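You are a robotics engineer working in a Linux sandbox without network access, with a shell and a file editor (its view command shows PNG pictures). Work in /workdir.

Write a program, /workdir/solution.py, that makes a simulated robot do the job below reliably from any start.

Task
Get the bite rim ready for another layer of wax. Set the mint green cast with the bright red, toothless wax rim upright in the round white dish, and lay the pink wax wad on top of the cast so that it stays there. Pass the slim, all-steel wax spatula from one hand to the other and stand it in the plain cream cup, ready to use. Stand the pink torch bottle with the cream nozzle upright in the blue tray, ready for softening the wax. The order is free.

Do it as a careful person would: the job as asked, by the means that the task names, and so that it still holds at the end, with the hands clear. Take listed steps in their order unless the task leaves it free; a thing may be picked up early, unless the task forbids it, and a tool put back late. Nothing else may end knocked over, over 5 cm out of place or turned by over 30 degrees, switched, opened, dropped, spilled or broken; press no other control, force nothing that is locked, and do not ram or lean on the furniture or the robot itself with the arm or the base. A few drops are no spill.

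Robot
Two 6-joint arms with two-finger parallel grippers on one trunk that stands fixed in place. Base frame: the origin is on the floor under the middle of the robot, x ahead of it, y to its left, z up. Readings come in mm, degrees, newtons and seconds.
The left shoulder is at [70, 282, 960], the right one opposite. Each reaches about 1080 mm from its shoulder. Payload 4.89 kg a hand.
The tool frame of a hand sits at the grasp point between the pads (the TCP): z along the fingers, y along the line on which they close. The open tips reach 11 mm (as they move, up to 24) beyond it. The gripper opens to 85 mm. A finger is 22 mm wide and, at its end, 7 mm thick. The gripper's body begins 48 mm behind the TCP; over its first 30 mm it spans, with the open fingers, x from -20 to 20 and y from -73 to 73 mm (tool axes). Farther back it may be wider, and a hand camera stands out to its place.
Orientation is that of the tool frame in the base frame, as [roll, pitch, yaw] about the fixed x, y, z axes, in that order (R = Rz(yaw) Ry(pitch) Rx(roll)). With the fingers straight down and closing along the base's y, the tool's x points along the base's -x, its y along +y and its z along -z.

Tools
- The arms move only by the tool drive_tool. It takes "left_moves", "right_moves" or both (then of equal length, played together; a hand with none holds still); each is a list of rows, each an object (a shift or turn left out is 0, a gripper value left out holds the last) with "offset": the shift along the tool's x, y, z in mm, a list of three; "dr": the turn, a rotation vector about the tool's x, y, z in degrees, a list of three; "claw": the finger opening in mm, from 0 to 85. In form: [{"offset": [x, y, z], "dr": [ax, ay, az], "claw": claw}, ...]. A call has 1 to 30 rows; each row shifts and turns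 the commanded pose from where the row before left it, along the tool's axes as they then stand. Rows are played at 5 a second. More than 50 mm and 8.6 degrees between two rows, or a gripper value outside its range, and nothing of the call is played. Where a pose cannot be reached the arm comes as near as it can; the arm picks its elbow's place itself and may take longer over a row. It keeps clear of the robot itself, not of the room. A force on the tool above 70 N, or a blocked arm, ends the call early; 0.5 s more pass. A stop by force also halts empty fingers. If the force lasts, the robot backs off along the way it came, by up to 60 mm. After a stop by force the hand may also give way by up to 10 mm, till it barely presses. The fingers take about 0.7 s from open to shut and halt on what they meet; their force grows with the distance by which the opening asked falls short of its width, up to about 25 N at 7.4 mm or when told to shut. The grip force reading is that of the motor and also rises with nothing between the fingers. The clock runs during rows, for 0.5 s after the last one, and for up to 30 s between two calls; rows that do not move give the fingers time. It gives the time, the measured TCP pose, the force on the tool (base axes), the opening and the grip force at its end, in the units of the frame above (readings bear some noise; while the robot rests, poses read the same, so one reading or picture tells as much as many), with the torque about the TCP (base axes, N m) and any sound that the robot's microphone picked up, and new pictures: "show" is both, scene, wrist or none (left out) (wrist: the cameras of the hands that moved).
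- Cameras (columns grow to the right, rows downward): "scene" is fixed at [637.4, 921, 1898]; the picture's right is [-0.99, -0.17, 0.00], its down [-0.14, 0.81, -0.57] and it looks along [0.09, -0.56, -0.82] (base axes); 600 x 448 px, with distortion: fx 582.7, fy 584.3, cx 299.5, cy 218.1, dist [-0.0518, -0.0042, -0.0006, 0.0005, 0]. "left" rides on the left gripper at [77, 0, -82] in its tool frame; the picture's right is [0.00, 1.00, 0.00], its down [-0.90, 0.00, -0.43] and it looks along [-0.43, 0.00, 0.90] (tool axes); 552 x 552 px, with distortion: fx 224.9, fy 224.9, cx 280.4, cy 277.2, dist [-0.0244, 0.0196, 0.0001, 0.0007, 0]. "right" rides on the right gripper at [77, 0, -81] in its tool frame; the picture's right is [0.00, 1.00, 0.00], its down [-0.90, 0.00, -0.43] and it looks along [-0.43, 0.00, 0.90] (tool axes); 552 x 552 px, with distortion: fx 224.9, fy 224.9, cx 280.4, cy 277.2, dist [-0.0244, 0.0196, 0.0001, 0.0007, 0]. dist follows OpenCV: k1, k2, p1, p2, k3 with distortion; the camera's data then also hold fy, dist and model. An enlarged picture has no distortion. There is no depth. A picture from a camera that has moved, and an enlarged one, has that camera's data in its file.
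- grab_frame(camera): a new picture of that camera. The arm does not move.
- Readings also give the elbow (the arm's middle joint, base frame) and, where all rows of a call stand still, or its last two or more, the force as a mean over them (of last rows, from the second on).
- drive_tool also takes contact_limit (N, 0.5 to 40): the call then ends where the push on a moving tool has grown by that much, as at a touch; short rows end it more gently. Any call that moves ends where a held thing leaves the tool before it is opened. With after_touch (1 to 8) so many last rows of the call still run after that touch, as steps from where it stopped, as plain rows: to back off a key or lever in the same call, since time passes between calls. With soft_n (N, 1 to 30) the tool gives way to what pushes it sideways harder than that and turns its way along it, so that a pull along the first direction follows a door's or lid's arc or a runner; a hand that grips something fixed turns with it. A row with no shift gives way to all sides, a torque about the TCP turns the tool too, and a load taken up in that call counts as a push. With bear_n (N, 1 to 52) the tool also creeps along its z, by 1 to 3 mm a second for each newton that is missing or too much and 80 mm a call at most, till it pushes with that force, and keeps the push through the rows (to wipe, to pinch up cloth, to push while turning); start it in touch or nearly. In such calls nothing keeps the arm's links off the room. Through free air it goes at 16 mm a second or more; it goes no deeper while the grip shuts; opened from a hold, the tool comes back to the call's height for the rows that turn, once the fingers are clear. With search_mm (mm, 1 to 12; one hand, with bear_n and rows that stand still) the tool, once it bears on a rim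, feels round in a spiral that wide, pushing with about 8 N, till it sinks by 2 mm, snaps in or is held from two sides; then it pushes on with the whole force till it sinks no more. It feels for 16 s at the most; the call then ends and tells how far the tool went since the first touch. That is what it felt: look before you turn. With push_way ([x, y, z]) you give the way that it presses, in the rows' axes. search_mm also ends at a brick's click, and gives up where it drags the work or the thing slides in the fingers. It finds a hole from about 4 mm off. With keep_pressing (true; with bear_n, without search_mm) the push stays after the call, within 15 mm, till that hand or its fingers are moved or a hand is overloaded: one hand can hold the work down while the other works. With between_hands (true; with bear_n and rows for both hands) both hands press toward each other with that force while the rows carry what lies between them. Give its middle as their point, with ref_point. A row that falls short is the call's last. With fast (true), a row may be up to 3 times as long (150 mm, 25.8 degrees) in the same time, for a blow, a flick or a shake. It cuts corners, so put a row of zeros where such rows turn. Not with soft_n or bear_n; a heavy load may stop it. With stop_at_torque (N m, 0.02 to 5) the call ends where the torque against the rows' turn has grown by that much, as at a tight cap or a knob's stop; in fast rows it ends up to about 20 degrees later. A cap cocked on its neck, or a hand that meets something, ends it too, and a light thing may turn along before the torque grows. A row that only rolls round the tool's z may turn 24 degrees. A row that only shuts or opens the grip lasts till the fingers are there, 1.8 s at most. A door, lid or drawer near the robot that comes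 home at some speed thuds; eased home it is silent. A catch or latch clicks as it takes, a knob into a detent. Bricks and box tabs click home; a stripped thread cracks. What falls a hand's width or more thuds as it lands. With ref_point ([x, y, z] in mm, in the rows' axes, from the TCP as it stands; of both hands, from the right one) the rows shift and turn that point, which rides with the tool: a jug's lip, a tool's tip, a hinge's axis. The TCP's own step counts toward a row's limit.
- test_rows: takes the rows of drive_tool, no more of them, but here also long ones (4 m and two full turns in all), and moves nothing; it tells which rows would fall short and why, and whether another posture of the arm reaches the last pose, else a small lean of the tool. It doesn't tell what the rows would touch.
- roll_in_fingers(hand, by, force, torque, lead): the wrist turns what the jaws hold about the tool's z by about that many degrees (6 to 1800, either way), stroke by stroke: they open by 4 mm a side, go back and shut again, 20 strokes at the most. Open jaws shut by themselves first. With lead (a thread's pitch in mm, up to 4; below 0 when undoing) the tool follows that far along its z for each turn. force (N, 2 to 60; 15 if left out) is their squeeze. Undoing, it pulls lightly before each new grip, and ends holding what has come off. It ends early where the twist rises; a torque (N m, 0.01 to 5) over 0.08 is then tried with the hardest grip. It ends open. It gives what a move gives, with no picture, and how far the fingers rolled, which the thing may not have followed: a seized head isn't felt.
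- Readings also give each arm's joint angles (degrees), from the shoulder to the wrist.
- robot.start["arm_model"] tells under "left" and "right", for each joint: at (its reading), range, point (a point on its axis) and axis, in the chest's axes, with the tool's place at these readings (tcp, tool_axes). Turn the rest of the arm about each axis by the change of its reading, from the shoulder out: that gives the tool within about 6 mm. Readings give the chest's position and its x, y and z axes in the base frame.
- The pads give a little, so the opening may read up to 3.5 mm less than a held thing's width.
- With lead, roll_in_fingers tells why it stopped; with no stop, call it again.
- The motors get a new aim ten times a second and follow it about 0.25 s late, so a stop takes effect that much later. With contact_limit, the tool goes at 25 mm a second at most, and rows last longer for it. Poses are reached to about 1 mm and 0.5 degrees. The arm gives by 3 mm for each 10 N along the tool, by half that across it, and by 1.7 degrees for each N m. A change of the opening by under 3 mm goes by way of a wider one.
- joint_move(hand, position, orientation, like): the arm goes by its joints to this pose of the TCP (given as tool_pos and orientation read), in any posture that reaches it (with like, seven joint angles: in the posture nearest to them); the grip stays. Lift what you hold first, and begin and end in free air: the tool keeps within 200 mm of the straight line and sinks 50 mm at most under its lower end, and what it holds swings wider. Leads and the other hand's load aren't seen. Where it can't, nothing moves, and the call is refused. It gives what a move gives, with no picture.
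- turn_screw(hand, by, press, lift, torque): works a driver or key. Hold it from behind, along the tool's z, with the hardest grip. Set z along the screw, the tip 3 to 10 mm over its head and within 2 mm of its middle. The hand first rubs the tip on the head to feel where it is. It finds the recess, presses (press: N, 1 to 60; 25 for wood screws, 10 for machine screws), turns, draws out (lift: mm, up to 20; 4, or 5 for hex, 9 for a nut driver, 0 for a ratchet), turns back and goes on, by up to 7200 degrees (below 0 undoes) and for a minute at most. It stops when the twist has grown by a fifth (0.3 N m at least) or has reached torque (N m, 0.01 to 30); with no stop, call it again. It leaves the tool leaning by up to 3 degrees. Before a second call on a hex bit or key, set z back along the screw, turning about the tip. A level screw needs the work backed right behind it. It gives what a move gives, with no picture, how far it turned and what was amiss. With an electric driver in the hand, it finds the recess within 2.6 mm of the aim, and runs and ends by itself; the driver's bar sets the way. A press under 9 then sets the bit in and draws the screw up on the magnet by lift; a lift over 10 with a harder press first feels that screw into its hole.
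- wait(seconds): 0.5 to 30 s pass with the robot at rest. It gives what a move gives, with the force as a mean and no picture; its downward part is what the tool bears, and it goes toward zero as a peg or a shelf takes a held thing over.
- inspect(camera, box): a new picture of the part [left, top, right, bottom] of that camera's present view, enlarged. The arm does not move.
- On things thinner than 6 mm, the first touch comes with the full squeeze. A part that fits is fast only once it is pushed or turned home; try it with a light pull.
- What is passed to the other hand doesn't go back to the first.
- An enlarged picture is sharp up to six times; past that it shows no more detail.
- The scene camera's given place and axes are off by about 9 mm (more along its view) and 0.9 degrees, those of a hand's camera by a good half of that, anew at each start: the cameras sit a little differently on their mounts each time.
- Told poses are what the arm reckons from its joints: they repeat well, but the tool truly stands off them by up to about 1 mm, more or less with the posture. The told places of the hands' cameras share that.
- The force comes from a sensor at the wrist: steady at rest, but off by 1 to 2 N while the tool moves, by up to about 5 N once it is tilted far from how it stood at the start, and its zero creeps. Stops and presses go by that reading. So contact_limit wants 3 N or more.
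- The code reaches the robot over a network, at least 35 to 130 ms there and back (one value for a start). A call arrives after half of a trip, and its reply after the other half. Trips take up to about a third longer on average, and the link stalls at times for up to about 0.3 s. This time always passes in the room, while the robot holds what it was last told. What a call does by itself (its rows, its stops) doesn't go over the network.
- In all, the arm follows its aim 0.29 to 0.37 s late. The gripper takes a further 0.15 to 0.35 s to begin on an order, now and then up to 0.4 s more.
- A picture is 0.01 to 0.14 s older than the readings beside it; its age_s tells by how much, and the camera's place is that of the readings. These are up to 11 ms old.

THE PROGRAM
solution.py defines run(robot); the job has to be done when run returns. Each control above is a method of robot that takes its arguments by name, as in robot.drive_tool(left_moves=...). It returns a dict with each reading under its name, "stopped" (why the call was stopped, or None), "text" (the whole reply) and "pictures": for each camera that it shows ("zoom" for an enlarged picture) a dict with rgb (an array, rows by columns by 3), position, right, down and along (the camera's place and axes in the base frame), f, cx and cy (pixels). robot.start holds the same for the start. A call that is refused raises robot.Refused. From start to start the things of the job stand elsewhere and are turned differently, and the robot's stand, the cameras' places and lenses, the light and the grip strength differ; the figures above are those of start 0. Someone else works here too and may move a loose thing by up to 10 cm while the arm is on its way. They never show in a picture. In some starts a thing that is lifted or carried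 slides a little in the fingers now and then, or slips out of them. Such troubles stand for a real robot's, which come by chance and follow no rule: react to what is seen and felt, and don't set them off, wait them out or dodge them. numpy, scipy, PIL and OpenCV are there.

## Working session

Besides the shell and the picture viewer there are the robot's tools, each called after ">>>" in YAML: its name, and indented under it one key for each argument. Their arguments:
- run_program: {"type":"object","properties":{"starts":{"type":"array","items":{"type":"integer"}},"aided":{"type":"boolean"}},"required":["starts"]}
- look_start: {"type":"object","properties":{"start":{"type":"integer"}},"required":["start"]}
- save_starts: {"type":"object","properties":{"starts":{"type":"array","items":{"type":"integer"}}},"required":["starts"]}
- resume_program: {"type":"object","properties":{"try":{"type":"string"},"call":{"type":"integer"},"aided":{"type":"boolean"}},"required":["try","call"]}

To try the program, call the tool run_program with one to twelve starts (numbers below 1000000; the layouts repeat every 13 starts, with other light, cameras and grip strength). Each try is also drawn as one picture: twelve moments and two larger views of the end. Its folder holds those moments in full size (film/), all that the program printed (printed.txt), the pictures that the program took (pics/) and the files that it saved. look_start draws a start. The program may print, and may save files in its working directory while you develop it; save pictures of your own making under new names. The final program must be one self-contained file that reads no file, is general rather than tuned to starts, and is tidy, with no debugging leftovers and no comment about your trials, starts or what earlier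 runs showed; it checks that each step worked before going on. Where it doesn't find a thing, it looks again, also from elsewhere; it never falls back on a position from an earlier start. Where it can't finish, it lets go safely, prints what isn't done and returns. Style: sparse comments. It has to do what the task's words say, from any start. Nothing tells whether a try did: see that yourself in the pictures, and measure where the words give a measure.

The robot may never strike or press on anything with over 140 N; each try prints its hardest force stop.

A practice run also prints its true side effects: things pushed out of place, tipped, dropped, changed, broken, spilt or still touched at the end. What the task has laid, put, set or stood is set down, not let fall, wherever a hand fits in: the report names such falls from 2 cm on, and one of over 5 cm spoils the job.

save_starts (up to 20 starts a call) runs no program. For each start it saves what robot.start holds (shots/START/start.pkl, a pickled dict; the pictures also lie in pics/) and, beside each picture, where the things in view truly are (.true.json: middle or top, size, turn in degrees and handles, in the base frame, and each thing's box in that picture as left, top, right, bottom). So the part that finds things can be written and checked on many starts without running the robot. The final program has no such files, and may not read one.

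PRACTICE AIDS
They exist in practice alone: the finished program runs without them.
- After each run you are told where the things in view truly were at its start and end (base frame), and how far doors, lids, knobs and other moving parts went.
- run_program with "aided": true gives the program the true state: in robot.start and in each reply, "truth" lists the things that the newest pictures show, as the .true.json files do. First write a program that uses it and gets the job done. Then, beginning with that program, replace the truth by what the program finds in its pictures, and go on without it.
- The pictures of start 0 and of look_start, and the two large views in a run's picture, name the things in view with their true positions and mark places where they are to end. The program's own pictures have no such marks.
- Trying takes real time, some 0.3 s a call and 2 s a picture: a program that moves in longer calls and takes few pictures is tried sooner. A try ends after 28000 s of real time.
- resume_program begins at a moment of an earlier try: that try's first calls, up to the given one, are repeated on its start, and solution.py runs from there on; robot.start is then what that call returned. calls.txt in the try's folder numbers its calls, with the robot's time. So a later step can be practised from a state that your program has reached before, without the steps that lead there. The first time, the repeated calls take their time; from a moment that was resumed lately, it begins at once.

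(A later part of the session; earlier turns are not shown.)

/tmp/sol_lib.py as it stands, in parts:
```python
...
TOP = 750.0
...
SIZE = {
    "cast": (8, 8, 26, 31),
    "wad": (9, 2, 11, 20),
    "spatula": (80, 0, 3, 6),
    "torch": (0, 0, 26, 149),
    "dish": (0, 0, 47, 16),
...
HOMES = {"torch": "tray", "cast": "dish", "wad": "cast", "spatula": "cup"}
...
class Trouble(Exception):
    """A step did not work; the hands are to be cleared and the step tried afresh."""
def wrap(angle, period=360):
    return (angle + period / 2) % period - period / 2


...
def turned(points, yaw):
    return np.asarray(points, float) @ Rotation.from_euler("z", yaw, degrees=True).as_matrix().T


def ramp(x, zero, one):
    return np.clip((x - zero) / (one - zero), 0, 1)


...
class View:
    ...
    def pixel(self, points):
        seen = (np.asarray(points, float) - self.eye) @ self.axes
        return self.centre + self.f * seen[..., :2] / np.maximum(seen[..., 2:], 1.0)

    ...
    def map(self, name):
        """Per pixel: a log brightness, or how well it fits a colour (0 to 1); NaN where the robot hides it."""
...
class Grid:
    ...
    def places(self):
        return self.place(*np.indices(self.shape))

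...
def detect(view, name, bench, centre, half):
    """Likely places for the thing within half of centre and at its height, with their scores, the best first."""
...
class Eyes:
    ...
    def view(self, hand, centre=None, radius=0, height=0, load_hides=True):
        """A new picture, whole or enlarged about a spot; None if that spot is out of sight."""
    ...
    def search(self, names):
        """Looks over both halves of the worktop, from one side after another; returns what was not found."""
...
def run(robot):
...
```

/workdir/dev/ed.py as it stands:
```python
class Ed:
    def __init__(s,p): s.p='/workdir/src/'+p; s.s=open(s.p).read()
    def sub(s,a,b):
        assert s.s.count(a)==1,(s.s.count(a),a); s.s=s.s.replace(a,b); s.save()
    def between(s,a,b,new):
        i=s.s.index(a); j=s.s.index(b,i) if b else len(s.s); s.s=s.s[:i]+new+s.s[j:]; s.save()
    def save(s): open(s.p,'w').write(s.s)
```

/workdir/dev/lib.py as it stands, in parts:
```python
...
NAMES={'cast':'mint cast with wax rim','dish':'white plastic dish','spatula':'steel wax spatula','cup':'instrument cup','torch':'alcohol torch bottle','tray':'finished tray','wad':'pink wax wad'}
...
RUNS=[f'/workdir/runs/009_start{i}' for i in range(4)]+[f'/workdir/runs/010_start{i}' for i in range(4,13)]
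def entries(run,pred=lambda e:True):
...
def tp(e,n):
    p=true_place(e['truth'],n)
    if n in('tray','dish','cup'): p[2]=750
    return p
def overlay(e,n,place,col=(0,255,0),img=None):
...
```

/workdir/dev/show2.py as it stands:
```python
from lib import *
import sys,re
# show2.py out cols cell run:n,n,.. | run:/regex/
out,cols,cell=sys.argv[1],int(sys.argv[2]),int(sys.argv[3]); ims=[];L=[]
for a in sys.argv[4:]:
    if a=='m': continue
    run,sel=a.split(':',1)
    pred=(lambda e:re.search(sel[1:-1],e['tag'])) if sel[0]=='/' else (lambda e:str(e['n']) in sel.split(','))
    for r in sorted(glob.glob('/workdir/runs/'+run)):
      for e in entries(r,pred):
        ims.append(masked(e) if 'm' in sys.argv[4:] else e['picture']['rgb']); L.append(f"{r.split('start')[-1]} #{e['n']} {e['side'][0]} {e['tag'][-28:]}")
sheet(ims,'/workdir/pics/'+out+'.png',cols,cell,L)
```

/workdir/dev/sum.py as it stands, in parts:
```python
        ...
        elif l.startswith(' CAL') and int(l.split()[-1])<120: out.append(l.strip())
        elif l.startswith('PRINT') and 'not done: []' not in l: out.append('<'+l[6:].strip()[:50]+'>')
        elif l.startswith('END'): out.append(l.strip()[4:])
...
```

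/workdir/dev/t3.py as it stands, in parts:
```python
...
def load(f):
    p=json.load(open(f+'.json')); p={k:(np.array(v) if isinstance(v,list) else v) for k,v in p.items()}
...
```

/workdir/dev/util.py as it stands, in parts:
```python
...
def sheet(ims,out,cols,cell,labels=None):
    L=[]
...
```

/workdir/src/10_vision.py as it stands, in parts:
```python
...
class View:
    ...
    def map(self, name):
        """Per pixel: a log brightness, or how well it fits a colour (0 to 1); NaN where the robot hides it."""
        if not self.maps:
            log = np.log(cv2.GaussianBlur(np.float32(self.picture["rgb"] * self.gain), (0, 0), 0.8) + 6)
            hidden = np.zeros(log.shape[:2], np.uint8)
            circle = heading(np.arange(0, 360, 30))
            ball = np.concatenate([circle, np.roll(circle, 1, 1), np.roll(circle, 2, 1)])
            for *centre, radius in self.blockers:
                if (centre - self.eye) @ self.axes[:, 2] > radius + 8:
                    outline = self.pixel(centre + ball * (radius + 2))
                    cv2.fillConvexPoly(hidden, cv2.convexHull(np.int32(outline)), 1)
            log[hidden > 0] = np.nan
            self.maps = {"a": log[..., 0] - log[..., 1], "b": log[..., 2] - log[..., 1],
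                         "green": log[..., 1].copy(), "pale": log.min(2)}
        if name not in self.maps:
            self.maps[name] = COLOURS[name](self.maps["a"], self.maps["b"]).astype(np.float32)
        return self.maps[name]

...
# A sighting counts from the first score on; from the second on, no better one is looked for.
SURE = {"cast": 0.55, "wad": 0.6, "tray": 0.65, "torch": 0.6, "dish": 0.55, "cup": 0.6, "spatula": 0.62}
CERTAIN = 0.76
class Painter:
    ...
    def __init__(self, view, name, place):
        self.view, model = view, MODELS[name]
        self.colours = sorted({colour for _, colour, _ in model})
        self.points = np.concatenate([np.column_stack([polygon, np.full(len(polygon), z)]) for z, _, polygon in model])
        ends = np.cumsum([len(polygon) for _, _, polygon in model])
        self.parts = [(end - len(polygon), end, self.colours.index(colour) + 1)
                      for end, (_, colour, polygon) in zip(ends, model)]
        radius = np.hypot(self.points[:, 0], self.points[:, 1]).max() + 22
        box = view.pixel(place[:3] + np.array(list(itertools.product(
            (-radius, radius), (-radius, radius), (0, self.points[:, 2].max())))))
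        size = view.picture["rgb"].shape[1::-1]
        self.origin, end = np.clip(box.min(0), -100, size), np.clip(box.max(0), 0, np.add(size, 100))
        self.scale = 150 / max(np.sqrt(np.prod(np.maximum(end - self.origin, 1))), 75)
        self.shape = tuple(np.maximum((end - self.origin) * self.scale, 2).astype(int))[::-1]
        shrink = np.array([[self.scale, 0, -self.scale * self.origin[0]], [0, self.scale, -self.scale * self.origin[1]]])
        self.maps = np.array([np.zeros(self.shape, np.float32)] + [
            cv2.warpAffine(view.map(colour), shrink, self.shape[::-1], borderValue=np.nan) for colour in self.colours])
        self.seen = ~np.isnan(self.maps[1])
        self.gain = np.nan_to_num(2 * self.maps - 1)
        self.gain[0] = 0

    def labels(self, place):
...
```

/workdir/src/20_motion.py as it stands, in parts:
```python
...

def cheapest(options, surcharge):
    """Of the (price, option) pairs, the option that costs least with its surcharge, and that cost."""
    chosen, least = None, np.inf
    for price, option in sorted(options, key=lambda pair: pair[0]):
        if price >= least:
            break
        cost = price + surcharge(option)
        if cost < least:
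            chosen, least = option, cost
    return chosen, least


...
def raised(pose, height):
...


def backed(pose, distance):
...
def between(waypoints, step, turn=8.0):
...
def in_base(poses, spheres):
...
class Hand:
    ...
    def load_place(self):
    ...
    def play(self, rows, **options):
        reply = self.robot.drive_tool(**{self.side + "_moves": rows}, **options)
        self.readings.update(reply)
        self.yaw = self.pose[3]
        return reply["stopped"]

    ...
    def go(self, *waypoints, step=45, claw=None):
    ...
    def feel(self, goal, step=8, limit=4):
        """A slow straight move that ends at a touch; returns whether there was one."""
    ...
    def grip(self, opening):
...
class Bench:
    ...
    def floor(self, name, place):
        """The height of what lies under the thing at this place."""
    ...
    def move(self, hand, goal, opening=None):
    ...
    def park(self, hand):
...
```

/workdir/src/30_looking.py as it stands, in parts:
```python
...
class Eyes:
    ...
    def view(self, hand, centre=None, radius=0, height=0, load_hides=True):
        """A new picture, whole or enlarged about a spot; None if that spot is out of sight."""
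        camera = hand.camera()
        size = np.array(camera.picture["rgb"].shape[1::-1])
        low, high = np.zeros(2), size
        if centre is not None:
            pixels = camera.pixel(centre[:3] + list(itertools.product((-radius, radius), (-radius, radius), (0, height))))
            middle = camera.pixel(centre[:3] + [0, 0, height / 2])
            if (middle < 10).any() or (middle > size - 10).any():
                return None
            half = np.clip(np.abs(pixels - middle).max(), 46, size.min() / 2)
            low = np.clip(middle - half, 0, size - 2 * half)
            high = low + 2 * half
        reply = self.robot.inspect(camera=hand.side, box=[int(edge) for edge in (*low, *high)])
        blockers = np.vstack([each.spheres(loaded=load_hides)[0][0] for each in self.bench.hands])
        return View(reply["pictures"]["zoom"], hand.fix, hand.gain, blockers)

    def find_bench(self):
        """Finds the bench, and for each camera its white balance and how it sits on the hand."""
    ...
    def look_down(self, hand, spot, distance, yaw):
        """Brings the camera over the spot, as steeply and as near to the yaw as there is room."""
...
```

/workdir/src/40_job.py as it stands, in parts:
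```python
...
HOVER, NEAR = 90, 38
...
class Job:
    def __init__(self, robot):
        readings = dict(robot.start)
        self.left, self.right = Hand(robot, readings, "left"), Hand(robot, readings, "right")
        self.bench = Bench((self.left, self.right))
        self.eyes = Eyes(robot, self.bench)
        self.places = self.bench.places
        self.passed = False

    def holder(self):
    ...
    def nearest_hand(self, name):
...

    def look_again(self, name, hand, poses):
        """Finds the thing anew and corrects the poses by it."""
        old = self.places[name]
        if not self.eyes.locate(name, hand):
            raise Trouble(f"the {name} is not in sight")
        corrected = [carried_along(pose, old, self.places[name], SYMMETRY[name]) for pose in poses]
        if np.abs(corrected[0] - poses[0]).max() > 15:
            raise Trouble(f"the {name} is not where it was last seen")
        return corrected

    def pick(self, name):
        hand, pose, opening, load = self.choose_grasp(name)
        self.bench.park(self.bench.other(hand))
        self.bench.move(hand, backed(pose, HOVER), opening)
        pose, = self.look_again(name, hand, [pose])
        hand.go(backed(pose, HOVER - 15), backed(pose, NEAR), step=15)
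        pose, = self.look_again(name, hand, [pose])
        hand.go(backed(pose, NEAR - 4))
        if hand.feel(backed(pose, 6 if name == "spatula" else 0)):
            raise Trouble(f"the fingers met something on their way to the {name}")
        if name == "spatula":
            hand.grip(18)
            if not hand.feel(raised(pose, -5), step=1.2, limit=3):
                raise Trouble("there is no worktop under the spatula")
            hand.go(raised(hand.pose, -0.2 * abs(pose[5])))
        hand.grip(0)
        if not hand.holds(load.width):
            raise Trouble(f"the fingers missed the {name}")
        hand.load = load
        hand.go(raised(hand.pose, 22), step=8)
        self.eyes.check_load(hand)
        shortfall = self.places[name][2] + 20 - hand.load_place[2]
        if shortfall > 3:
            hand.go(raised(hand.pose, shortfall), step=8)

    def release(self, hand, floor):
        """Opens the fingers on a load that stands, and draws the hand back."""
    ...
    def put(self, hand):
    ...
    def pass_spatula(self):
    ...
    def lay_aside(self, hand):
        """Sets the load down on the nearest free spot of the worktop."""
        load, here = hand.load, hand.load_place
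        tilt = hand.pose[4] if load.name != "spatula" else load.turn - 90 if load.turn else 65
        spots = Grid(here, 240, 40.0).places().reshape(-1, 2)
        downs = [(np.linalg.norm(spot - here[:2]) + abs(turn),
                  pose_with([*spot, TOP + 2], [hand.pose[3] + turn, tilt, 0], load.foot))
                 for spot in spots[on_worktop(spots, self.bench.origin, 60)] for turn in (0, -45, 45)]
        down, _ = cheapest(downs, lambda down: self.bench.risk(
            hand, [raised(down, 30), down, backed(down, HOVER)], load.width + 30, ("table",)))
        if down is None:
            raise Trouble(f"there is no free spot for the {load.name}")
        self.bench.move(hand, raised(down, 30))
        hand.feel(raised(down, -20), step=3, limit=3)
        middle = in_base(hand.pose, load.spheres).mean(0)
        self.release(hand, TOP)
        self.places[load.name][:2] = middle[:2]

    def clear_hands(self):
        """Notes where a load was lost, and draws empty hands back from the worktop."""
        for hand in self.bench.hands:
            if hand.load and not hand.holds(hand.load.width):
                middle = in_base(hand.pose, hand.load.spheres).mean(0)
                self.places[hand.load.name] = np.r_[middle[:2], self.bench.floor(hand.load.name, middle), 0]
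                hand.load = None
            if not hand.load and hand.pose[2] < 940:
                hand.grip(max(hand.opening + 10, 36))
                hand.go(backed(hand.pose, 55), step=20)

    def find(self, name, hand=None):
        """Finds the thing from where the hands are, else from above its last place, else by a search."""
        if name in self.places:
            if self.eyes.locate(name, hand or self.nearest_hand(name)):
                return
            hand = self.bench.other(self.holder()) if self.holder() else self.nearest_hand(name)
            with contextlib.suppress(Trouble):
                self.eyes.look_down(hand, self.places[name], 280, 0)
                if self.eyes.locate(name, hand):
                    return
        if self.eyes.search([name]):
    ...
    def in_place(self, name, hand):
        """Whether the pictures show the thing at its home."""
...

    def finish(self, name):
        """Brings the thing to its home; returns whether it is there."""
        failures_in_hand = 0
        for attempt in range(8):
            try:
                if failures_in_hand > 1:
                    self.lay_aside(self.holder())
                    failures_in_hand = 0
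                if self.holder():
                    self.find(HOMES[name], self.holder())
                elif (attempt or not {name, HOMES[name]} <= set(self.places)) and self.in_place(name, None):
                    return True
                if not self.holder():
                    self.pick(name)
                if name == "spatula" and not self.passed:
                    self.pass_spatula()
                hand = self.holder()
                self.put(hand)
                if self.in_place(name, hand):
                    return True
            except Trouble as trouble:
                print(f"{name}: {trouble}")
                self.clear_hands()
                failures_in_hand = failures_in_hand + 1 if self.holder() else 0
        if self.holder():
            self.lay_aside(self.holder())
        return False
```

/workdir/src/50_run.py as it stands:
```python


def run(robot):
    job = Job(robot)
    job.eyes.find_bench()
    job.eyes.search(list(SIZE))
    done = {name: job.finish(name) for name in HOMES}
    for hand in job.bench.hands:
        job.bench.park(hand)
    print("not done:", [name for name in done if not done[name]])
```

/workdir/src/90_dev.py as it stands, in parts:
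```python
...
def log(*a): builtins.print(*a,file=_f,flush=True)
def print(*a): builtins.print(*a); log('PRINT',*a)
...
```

```bash
cd /workdir/dev && cat > t21.py <<'E'
from lib import *
import sol_lib,sys
from multiprocessing import Pool
P0=sol_lib.Painter
def mk(mode):
    class P(P0):
        def __init__(s,view,name,place):
            super().__init__(view,name,place)
            if name=='wad' and mode:
                m=np.nan_to_num(s.maps[1])
                if mode=='fill': m=np.maximum(m,ndimage.binary_fill_holes(m>0.5))
                else: m=cv2.morphologyEx(m,cv2.MORPH_CLOSE,cv2.getStructuringElement(cv2.MORPH_ELLIPSE,(mode,mode)))
                s.maps[1]=np.where(s.seen,m,np.nan); s.gain=np.nan_to_num(2*s.maps-1); s.gain[0]=0
    return P
def work(run):
    out=[]
    for e in entries(run,lambda e:e['tag'].endswith(':wad') or e['tag'].startswith('search') and 'sighting' not in e['tag'] or e['tag'].endswith('sighting:cast')):
        if NAMES['wad'] not in e['truth'] or 'check_load' in e['tag'] or not e['args']: continue
        t=tp(e,'wad'); c=np.array(e['args'][0],float); wide='sighting' not in e['tag']
        row=[]
        for mode in (0,'fill',9,15):
            sol_lib.Painter=mk(mode)
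            r=detect(e['view'],'wad',e['origin'],c,260 if wide else 25 if e['tag'].endswith('wad') else 40)
            T=[(s,np.linalg.norm((p-t)[:2]),abs(wrap(p[3]-t[3],180))) for p,s in r if np.linalg.norm((p-t)[:2])<25]; F=[s for p,s in r if np.linalg.norm((p-t)[:2])>=25]
            row.append([*(max(T) if T else [np.nan]*3),max(F) if F else 0])
        out.append((wide,row,run[-5:],e['n'],e['tag']))
    return out
with Pool(2) as P: R=sum(P.map(work,sorted(glob.glob('/workdir/runs/01[23]*'))),[])
np.set_printoptions(precision=2,suppress=True,linewidth=200)
for wide in (0,1):
    A=np.array([r[1] for r in R if r[0]==wide])
    for i,m in enumerate((0,'fill',9,15)):
        a=A[:,i]; ok=~np.isnan(a[:,0])
        print(wide,m,'T low',np.sort(a[ok,0])[:8],'err',np.sort(a[ok,1])[-4:],'yaw',np.sort(a[ok,2])[-4:],'F',np.sort(a[:,3])[-5:])
E
time python3 t21.py
```

```text
0 0 T low [0.   0.   0.   0.67 0.71 0.77 0.77 0.78] err [ 6.82 21.21 23.54 24.39] yaw [ 6.65 13.   26.33 80.  ] F [0.18 0.32 0.32 0.4  0.58]
0 fill T low [0.   0.   0.   0.8  0.81 0.82 0.82 0.84] err [ 7.1  21.21 23.54 24.39] yaw [ 6.56 13.   26.33 80.  ] F [0.21 0.35 0.36 0.43 0.67]
0 9 T low [0.   0.38 0.74 0.75 0.8  0.81 0.82 0.83] err [ 7.    7.06 21.21 23.64] yaw [ 5.36  5.57 39.43 80.  ] F [0.37 0.43 0.5  0.61 0.74]
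0 15 T low [0.41 0.68 0.69 0.72 0.76 0.76 0.76 0.79] err [ 7.45  8.57 17.38 18.85] yaw [ 6.92  6.97 17.74 64.29] F [0.72 0.77 0.78 0.83 0.83]
1 0 T low [0.81 0.82 0.83 0.85 0.89 0.9  0.93 0.93] err [1.57 1.62 1.67 2.57] yaw [ 1.94  2.17  2.71 14.15] F [0.25 0.31 0.32 0.32 0.6 ]
1 fill T low [0.84 0.93 0.94 0.95 0.95 0.96 0.96 0.97] err [1.67 1.68 1.78 2.54] yaw [1.95 2.93 3.34 9.84] F [0.36 0.38 0.39 0.52 0.71]
1 9 T low [0.81 0.85 0.87 0.91 0.92 0.93 0.94 0.94] err [1.54 1.63 1.76 2.78] yaw [1.89 1.94 3.19 8.41] F [0.27 0.31 0.36 0.37 0.4 ]
1 15 T low [0.81 0.89 0.91 0.92 0.93 0.94 0.94 0.95] err [1.54 1.63 1.76 2.78] yaw [1.89 2.38 3.19 8.41] F [0.39 0.4  0.44 0.58 0.66]
real	0m20.180s
user	0m36.939s
sys	0m0.606s
```

```bash
cd /workdir/dev && cat > t22.py <<'E'
exec(open('t21.py').read().split('with Pool')[0])
with Pool(2) as P: R=sum(P.map(work,sorted(glob.glob('/workdir/runs/01[23]*'))),[])
sol_lib.Painter=mk('fill')
ims=[];L=[]
for wide,row,run,n,tag in R:
    if row[1][3]>0.42 or row[1][0]<0.8:
        print(run,n,tag,np.round(row[:2],2).tolist())
        for e in entries(glob.glob('/workdir/runs/01[23]*'+run)[-1],lambda e:e['n']==n):
            img=e['picture']['rgb'].copy()
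            for p,s in detect(e['view'],'wad',e['origin'],np.array(e['args'][0],float),260 if wide else 40): 
                if s>0.4: overlay(e,'wad',p,img=img)
            ims+=[img,np.nan_to_num(e['view'].map('wax'))]; L+=[f'{run} {n}','']
sheet(ims,'/workdir/pics/a.png',4,330,L)
E
python3 t22.py
```

```text
art21 138 finish/put/look_again/locate/sighting:cast [[0.0, 23.54, 13.0, 0.0], [0.0, 23.54, 13.0, 0.0]]
art23 34 search:tray [[0.82, 1.67, 0.78, 0.6], [0.96, 1.67, 1.48, 0.71]]
art23 80 finish/in_place/find/locate/sighting:cast [[0.0, 24.39, 26.33, 0.0], [0.0, 24.39, 26.33, 0.0]]
art23 93 finish/in_place/find/locate/sighting:cast [[nan, nan, nan, 0.4], [nan, nan, nan, 0.43]]
art24 92 finish/put/look_again/locate/sighting:cast [[nan, nan, nan, 0.58], [nan, nan, nan, 0.67]]
art25 92 finish/put/look_again/locate/sighting:cast [[0.0, 21.21, 80.0, 0.09], [0.0, 21.21, 80.0, 0.12]]
art27 20 search:None [[nan, nan, nan, 0.25], [nan, nan, nan, 0.52]]
```

View /workdir/pics/a.png

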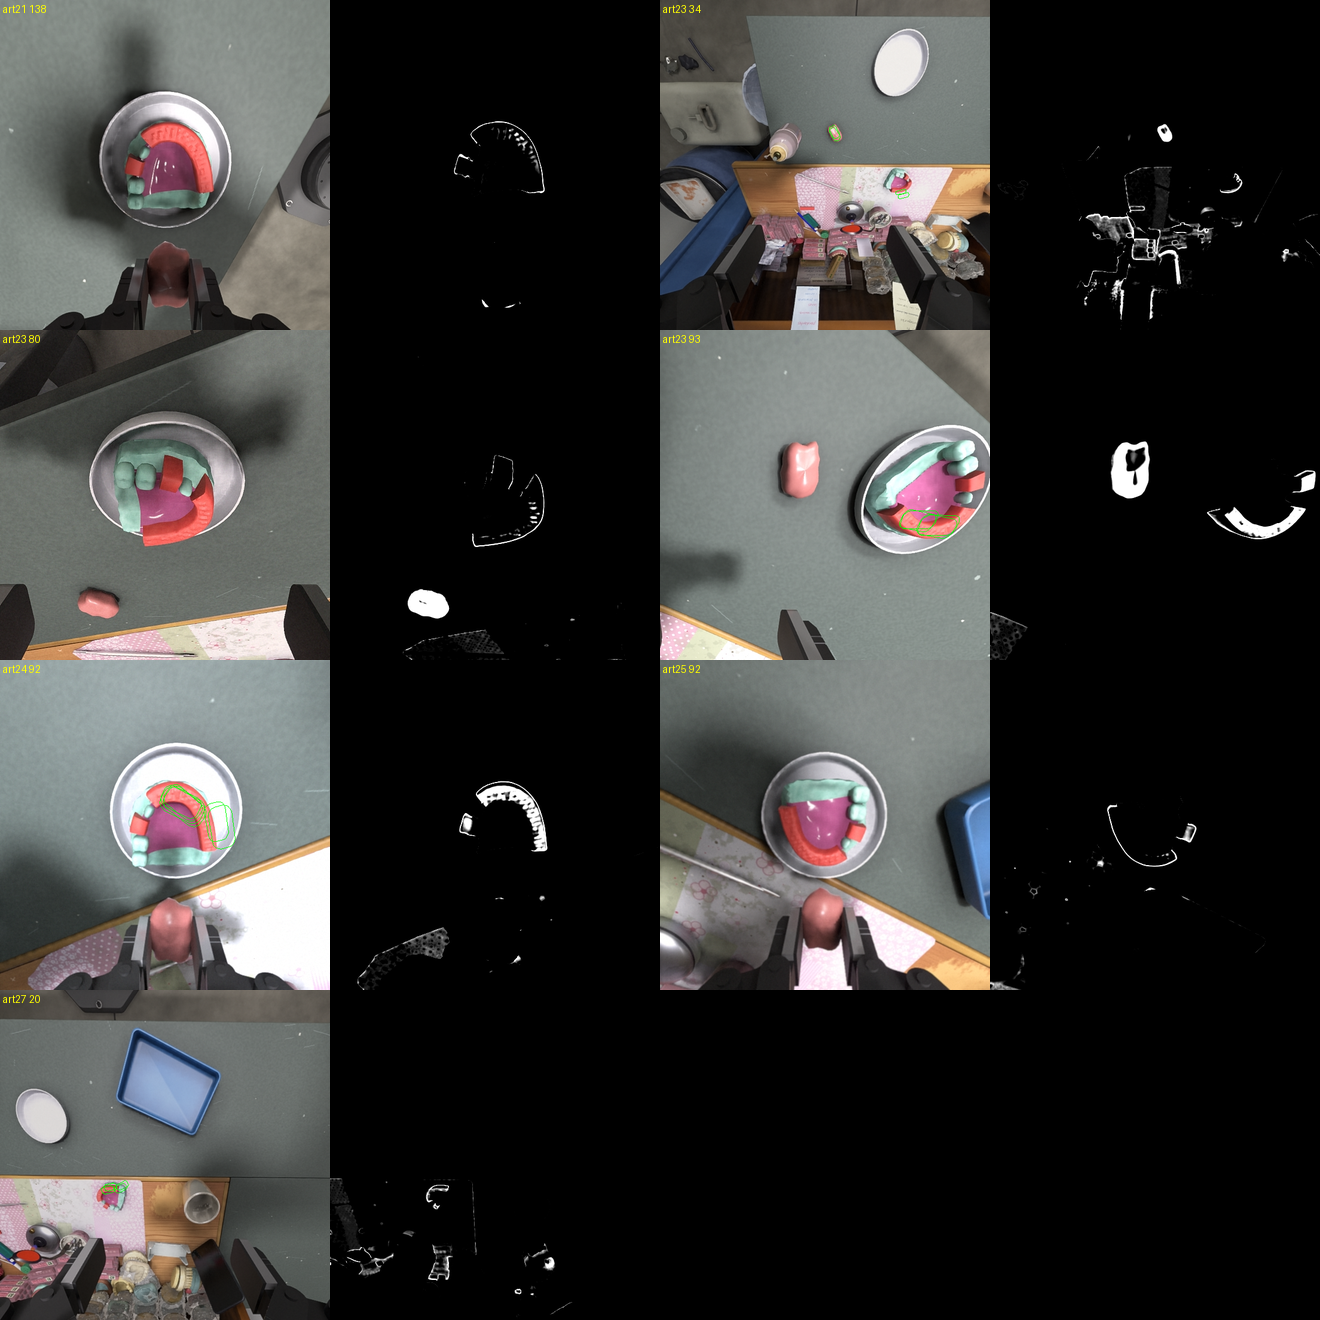

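```bash
cd /workdir/dev && cat > t23.py <<'E'
from lib import *
np.set_printoptions(precision=2,suppress=True,linewidth=200)
for run in sorted(glob.glob('/workdir/runs/01[23]*'))+RUNS[:13:2]:
    W=[];R=[]
    for e in entries(run,lambda e:'sighting' in e['tag'] and e['tag'].endswith(('wad','cast')) and not e['load']):
        v=e['view']
        for n,out,pts in (('wad',W,[(x,y,19) for x in np.linspace(-10,10,9) for y in np.linspace(-5,5,5)]),('cast',R,[(x+dx,y+dy,30) for x,y in((-5,-25),(5,-23),(15,-17),(21,-9),(23,0)) for dx in(-2,0,2) for dy in (-2,0,2)])):
            if NAMES[n] not in e['truth'] or not e['tag'].endswith(n): continue
            t=tp(e,n); q=np.int32(v.pixel(turned(pts,t[3])+t[:3]))
            q=q[((q>=0)&(q<v.picture['rgb'].shape[0])).all(1)]
            out+=[(v.map('a')[y,x],v.map('b')[y,x],v.picture['rgb'][y,x,0]) for x,y in q]
    s=run[-7:]
    for n,A in (('wad',W),('rim',R)):
        A=np.array(A).reshape(-1,3); A=A[~np.isnan(A[:,0])]
        c=A[:,2]>=248
        if len(A): s+=f' | {n} clip {c.mean():.2f} a_un {np.percentile(A[~c,0],[5,50,95]) if (~c).any() else 0} a_cl {np.percentile(A[c,0],[5,50,95]) if c.any() else 0} b {np.median(A[:,1]):.2f}'
    print(s)
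E
python3 t23.py
```

```text
start20 | wad clip 0.01 a_un [0.33 0.42 0.46] a_cl [0.23 0.27 0.31] b -0.01 | rim clip 0.03 a_un [0.69 0.91 1.01] a_cl [0.57 0.77 0.81] b -0.06
start21 | wad clip 0.00 a_un [0.15 0.41 0.47] a_cl 0 b -0.02 | rim clip 0.18 a_un [0.81 0.95 1.  ] a_cl [0.47 0.77 0.92] b -0.06
start22 | wad clip 0.38 a_un [0.4  0.45 0.48] a_cl [0.18 0.36 0.42] b -0.01 | rim clip 0.09 a_un [0.75 0.93 1.02] a_cl [0.52 0.64 0.8 ] b -0.05
start23 | wad clip 0.16 a_un [0.24 0.45 0.49] a_cl [0.01 0.18 0.35] b -0.00 | rim clip 0.24 a_un [0.42 0.91 1.03] a_cl [0.43 0.59 0.8 ] b -0.04
start24 | wad clip 0.34 a_un [0.4  0.45 0.47] a_cl [0.   0.25 0.41] b -0.01 | rim clip 0.12 a_un [0.76 0.95 1.  ] a_cl [0.46 0.59 0.82] b -0.06
start25 | wad clip 0.06 a_un [0.31 0.42 0.45] a_cl [0.04 0.17 0.25] b -0.00 | rim clip 0.01 a_un [0.77 0.91 1.  ] a_cl [0.66 0.75 0.76] b -0.05
start26 | wad clip 0.18 a_un [0.24 0.4  0.47] a_cl [0.02 0.2  0.26] b -0.00 | rim clip 0.11 a_un [-0.01  0.92  0.99] a_cl [0.62 0.84 0.9 ] b -0.05
start27 | wad clip 0.01 a_un [0.25 0.4  0.46] a_cl [0.16 0.16 0.16] b -0.00 | rim clip 0.06 a_un [0.68 0.9  1.  ] a_cl [0.56 0.64 0.73] b -0.05
_start0
_start2
_start4
_start6
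_start8
start10
start12
```

```bash
cd /workdir/dev && python3 - <<'E'
from ed import Ed
v=Ed('10_vision.py')
v.sub('''            log[hidden > 0] = np.nan
            self.maps = {"a": log[..., 0] - log[..., 1], "b": log[..., 2] - log[..., 1],
                         "green": log[..., 1].copy(), "pale": log.min(2)}
''','''            log[hidden > 0] = np.nan
            a, b = log[..., 0] - log[..., 1], log[..., 2] - log[..., 1]
            # An overexposed red reads paler than it is.
            a += 0.6 * np.maximum(a - 0.1, 0) * ramp(np.float32(self.picture["rgb"][..., 0]), 240, 250)
            self.maps = {"a": a, "b": b, "green": log[..., 1].copy(), "pale": log.min(2)}
''')
E
python3 t21.py
```

```text
0 0 T low [0.   0.   0.   0.68 0.73 0.77 0.78 0.79] err [ 6.78  6.82 21.21 23.54] yaw [ 6.73 13.   17.   80.  ] F [0.03 0.05 0.07 0.08 0.09]
0 fill T low [0.   0.   0.   0.8  0.82 0.82 0.84 0.84] err [ 6.32  7.1  21.21 23.54] yaw [ 6.56 13.   17.   80.  ] F [0.06 0.08 0.09 0.1  0.17]
0 9 T low [0.   0.   0.   0.8  0.82 0.83 0.83 0.84] err [ 7.    7.06 21.21 23.54] yaw [ 5.57 13.   17.   80.  ] F [0.12 0.2  0.2  0.25 0.26]
0 15 T low [0.   0.   0.   0.72 0.75 0.76 0.79 0.79] err [ 8.57  9.79 21.21 22.78] yaw [14.81 17.   63.44 80.  ] F [0.68 0.72 0.79 0.83 0.83]
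1 0 T low [0.81 0.84 0.87 0.87 0.9  0.9  0.93 0.93] err [1.62 1.67 1.67 2.57] yaw [ 1.94  2.17  2.71 14.15] F [0.18 0.18 0.2  0.25 0.26]
1 fill T low [0.84 0.93 0.93 0.95 0.95 0.96 0.96 0.97] err [1.64 1.67 1.78 2.54] yaw [1.92 2.93 3.34 9.84] F [0.21 0.21 0.23 0.52 0.73]
1 9 T low [0.81 0.86 0.91 0.91 0.93 0.93 0.94 0.94] err [1.54 1.67 1.76 2.78] yaw [1.89 1.94 3.19 8.41] F [0.2  0.21 0.22 0.3  0.31]
1 15 T low [0.81 0.9  0.91 0.92 0.93 0.94 0.94 0.95] err [1.54 1.67 1.76 2.78] yaw [1.89 2.38 3.19 8.41] F [0.27 0.28 0.32 0.4  0.5 ]
```

```bash
cd /workdir/dev && python3 - <<'E'
from ed import Ed
v=Ed('10_vision.py')
v.sub('''        self.maps = np.array([np.zeros(self.shape, np.float32)] + [
            cv2.warpAffine(view.map(colour), shrink, self.shape[::-1], borderValue=np.nan) for colour in self.colours])
        self.seen = ~np.isnan(self.maps[1])
        self.gain = np.nan_to_num(2 * self.maps - 1)
        self.gain[0] = 0
''','''        maps = [cv2.warpAffine(view.map(colour), shrink, self.shape[::-1], borderValue=np.nan) for colour in self.colours]
        self.seen = ~np.isnan(maps[0])
        self.maps = np.nan_to_num([np.full_like(maps[0], 0.5), *maps])
        if name == "wad":  # highlights leave holes in its colour
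            self.maps[1] = cv2.morphologyEx(self.maps[1], cv2.MORPH_CLOSE, cv2.getStructuringElement(cv2.MORPH_ELLIPSE, (9, 9)))
        self.gain = (2 * self.maps - 1) * self.seen
''')
v.sub('"torch": 0.6,','"torch": 0.62,')
E
cat > t24.py <<'E'
from lib import *
import sys
from multiprocessing import Pool
n=sys.argv[1]
def work(run):
    s=run[-7:]
    for e in entries(run,lambda e:re.search(sys.argv[2],e['tag']) and e['tag'].endswith(n)):
        if NAMES[n] not in e['truth']: continue
        t=tp(e,n); r=detect(e['view'],n,e['origin'],np.array(e['args'][0],float),25)
        if r:
            d=turned((r[0][0]-t)[:3],-e['pose'][3]); s+=f" #{e['n']} {r[0][1]:.2f} [{d[0]:.0f},{d[1]:.0f}]"
    return s
import re
with Pool(2) as P: print('\n'.join(P.map(work,sorted(glob.glob('/workdir/runs/'+(sys.argv[3] if len(sys.argv)>3 else '01[123]*'))))))
E
python3 t24.py torch 'sighting'; python3 show2.py a 4 330 '013*:/pick.*sighting:torch/'
```

```text
start20 #25 0.40 [221,408] #33 0.81 [-0,-0] #35 0.85 [-0,-1] #37 0.81 [-1,-1]
start21 #25 0.24 [240,411] #35 0.83 [-0,-1] #38 0.91 [2,1] #40 0.82 [-0,1]
start20 #25 0.40 [219,408] #33 0.81 [0,-1] #35 0.83 [-1,-1] #37 0.81 [-6,-1] #53 0.95 [0,-1]
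start21 #25 0.25 [238,405] #34 0.83 [-0,-1] #37 0.90 [2,1] #39 0.83 [-0,1] #55 0.88 [3,2]
start22 #25 0.34 [220,410] #36 0.78 [0,0] #40 0.82 [-1,0] #42 0.76 [-0,0] #58 0.85 [1,1]
start23 #27 0.33 [222,410] #39 0.90 [-2,1] #42 0.95 [-1,-2] #44 0.85 [-1,-2] #60 0.90 [1,-2]
start24 #27 0.38 [221,407] #38 0.85 [-1,1] #40 0.85 [-1,1] #42 0.79 [-2,1] #58 0.90 [-0,1]
start25 #26 0.37 [226,406] #28 0.00 [130,413] #38 0.85 [1,-0] #40 0.85 [-0,-1] #42 0.76 [-13,-1] #58 0.92 [1,1]
start26 #26 0.35 [224,411] #27 0.43 [206,330] #41 0.81 [0,1] #45 0.94 [-2,1] #47 0.85 [-2,1] #63 0.91 [-1,1]
start27 #27 0.35 [230,410] #38 0.82 [1,-0] #41 0.94 [1,2] #43 0.84 [1,2] #59 0.88 [2,3]
```

View /workdir/pics/a.png

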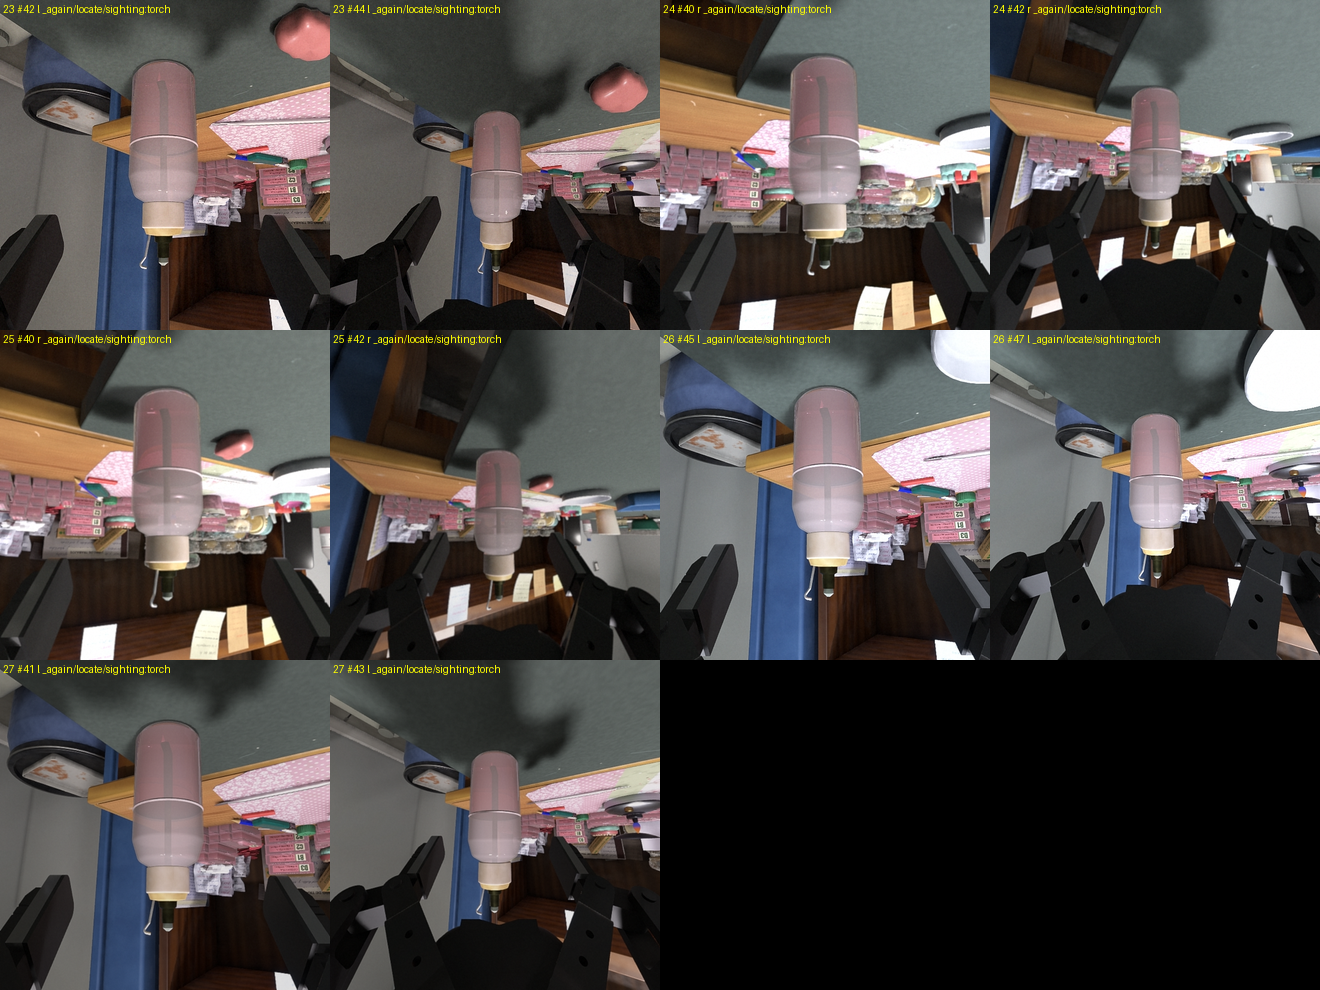

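```bash
cd /workdir/dev && python3 - <<'E'
from ed import Ed
m=Ed('20_motion.py')
m.sub('''def cheapest(options, surcharge):''','''def ask(robot, control, **arguments):
    try:
        return getattr(robot, control)(**arguments)
    except robot.Refused as refusal:
        raise Trouble(f"{control} was refused: {refusal}") from refusal


def cheapest(options, surcharge):''')
m.sub('''self.robot.drive_tool(**{self.side + "_moves": rows}, **options)''','''ask(self.robot, "drive_tool", **{self.side + "_moves": rows}, **options)''')
l=Ed('30_looking.py')
l.sub('''self.robot.inspect(camera=hand.side, box=''','''ask(self.robot, "inspect", camera=hand.side, box=''')
j=Ed('40_job.py')
j.sub('''        self.passed = False
''','''        self.passed, self.done = False, set()
''')
j.sub('''    def look_again(self, name, hand, poses):''','''    def look_again(self, name, hand, poses, leeway=15):''')
j.sub('''np.abs(corrected[0] - poses[0]).max() > 15:''','''np.abs(corrected[0] - poses[0]).max() > leeway:''')
j.sub('''        pose, = self.look_again(name, hand, [pose])
        hand.go(backed(pose, NEAR - 4))
''','''        if name == "torch":  # its distance is judged better from farther off
            self.look_again(name, hand, [pose], leeway=25)
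        else:
            pose, = self.look_again(name, hand, [pose])
        hand.go(backed(pose, NEAR - 4))
''')
j.between('    def finish(self, name):',None,'''    def still_in_place(self, name):
        """Looks at the thing and its home from straight above."""
        hand = self.nearest_hand(name)
        with contextlib.suppress(Trouble):
            self.eyes.look_down(hand, self.places[name] + [0, 0, 95 * (name == "spatula"), 0], 330 if name == "torch" else 240, 0)
        with contextlib.suppress(Trouble):
            return self.in_place(name, hand)
        return False

    def attempt(self, name, look_first):
        """One attempt to bring the thing to its home; returns whether it is there."""
        if self.holder():
            self.find(HOMES[name], self.holder())
        elif look_first and self.in_place(name, None):
            return True
        else:
            self.pick(name)
        if name == "spatula" and not self.passed:
            self.pass_spatula()
        hand = self.holder()
        self.put(hand)
        return self.in_place(name, hand)

    def finish(self, name):
        failures_in_hand = 0
        for count in range(8):
            try:
                if self.attempt(name, count > 0 or not {name, HOMES[name]} <= set(self.places)):
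                    self.done.add(name)
                    return
            except Trouble as trouble:
                print(f"{name}: {trouble}")
                self.clear_hands()
            failures_in_hand = failures_in_hand + 1 if self.holder() else 0
            if failures_in_hand > 1:
                self.empty_hands()
                failures_in_hand = 0
        self.empty_hands()

    def work(self):
        """Takes every step, then looks it all over and makes good what is amiss."""
        self.eyes.find_bench()
        self.eyes.search(list(SIZE))
        for _ in range(3):
            for name in HOMES:
                if name not in self.done and not self.holder() and (name != "wad" or "cast" in self.done):
                    self.finish(name)
            self.done = {name for name in HOMES if name in self.done and self.still_in_place(name)}
            if self.done == set(HOMES):
                return

    def withdraw(self):
        self.empty_hands()
        for hand in sorted(self.bench.hands, key=lambda hand: hand.pose[2]):
            with contextlib.suppress(Trouble):
                self.bench.park(hand)
''')
j.sub('''            if not hand.load and hand.pose[2] < 940:
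                hand.grip(max(hand.opening + 10, 36))
                hand.go(backed(hand.pose, 55), step=20)
''','''            if not hand.load and hand.pose[2] < 940:
                with contextlib.suppress(Trouble):
                    hand.grip(max(hand.opening + 10, 36))
                    hand.go(backed(hand.pose, 55), step=20)

    def empty_hands(self):
        """Sets a load down on a free spot, else on whatever lies under it."""
        for way in (self.lay_aside, self.set_down_here):
            if self.holder():
                try:
                    way(self.holder())
                except Trouble:
                    self.clear_hands()
''')
j.sub('''        self.bench.move(hand, raised(down, 30))
        hand.feel(raised(down, -20), step=3, limit=3)
        middle = in_base(hand.pose, load.spheres).mean(0)
        self.release(hand, TOP)
        self.places[load.name][:2] = middle[:2]
''','''        self.bench.move(hand, raised(down, 30))
        self.set_down_here(hand)

    def set_down_here(self, hand):
        name = hand.load.name
        hand.feel(raised(hand.pose, TOP - 20 - hand.load_place[2]), step=3, limit=3)
        middle = in_base(hand.pose, hand.load.spheres).mean(0)
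        self.release(hand, self.bench.floor(name, middle))
        self.places[name][:2] = middle[:2]
''')
open('/workdir/src/50_run.py','w').write('''

def run(robot):
    job = Job(robot)
    try:
        job.work()
    except Trouble as trouble:
        print(trouble)
    finally:
        if job.bench.origin is not None:
            job.withdraw()
    for name, home in HOMES.items():
        if name not in job.done:
            print(f"Not done: bringing the {name} to the {home}.")
    if not job.passed:
        print("Not done: passing the spatula from hand to hand.")
''')
E
cd /workdir && sed -i "s/ and 'not done: \[\]' not in l//" dev/sum.py && ./build.sh
```

```text
1362 solution.py
```

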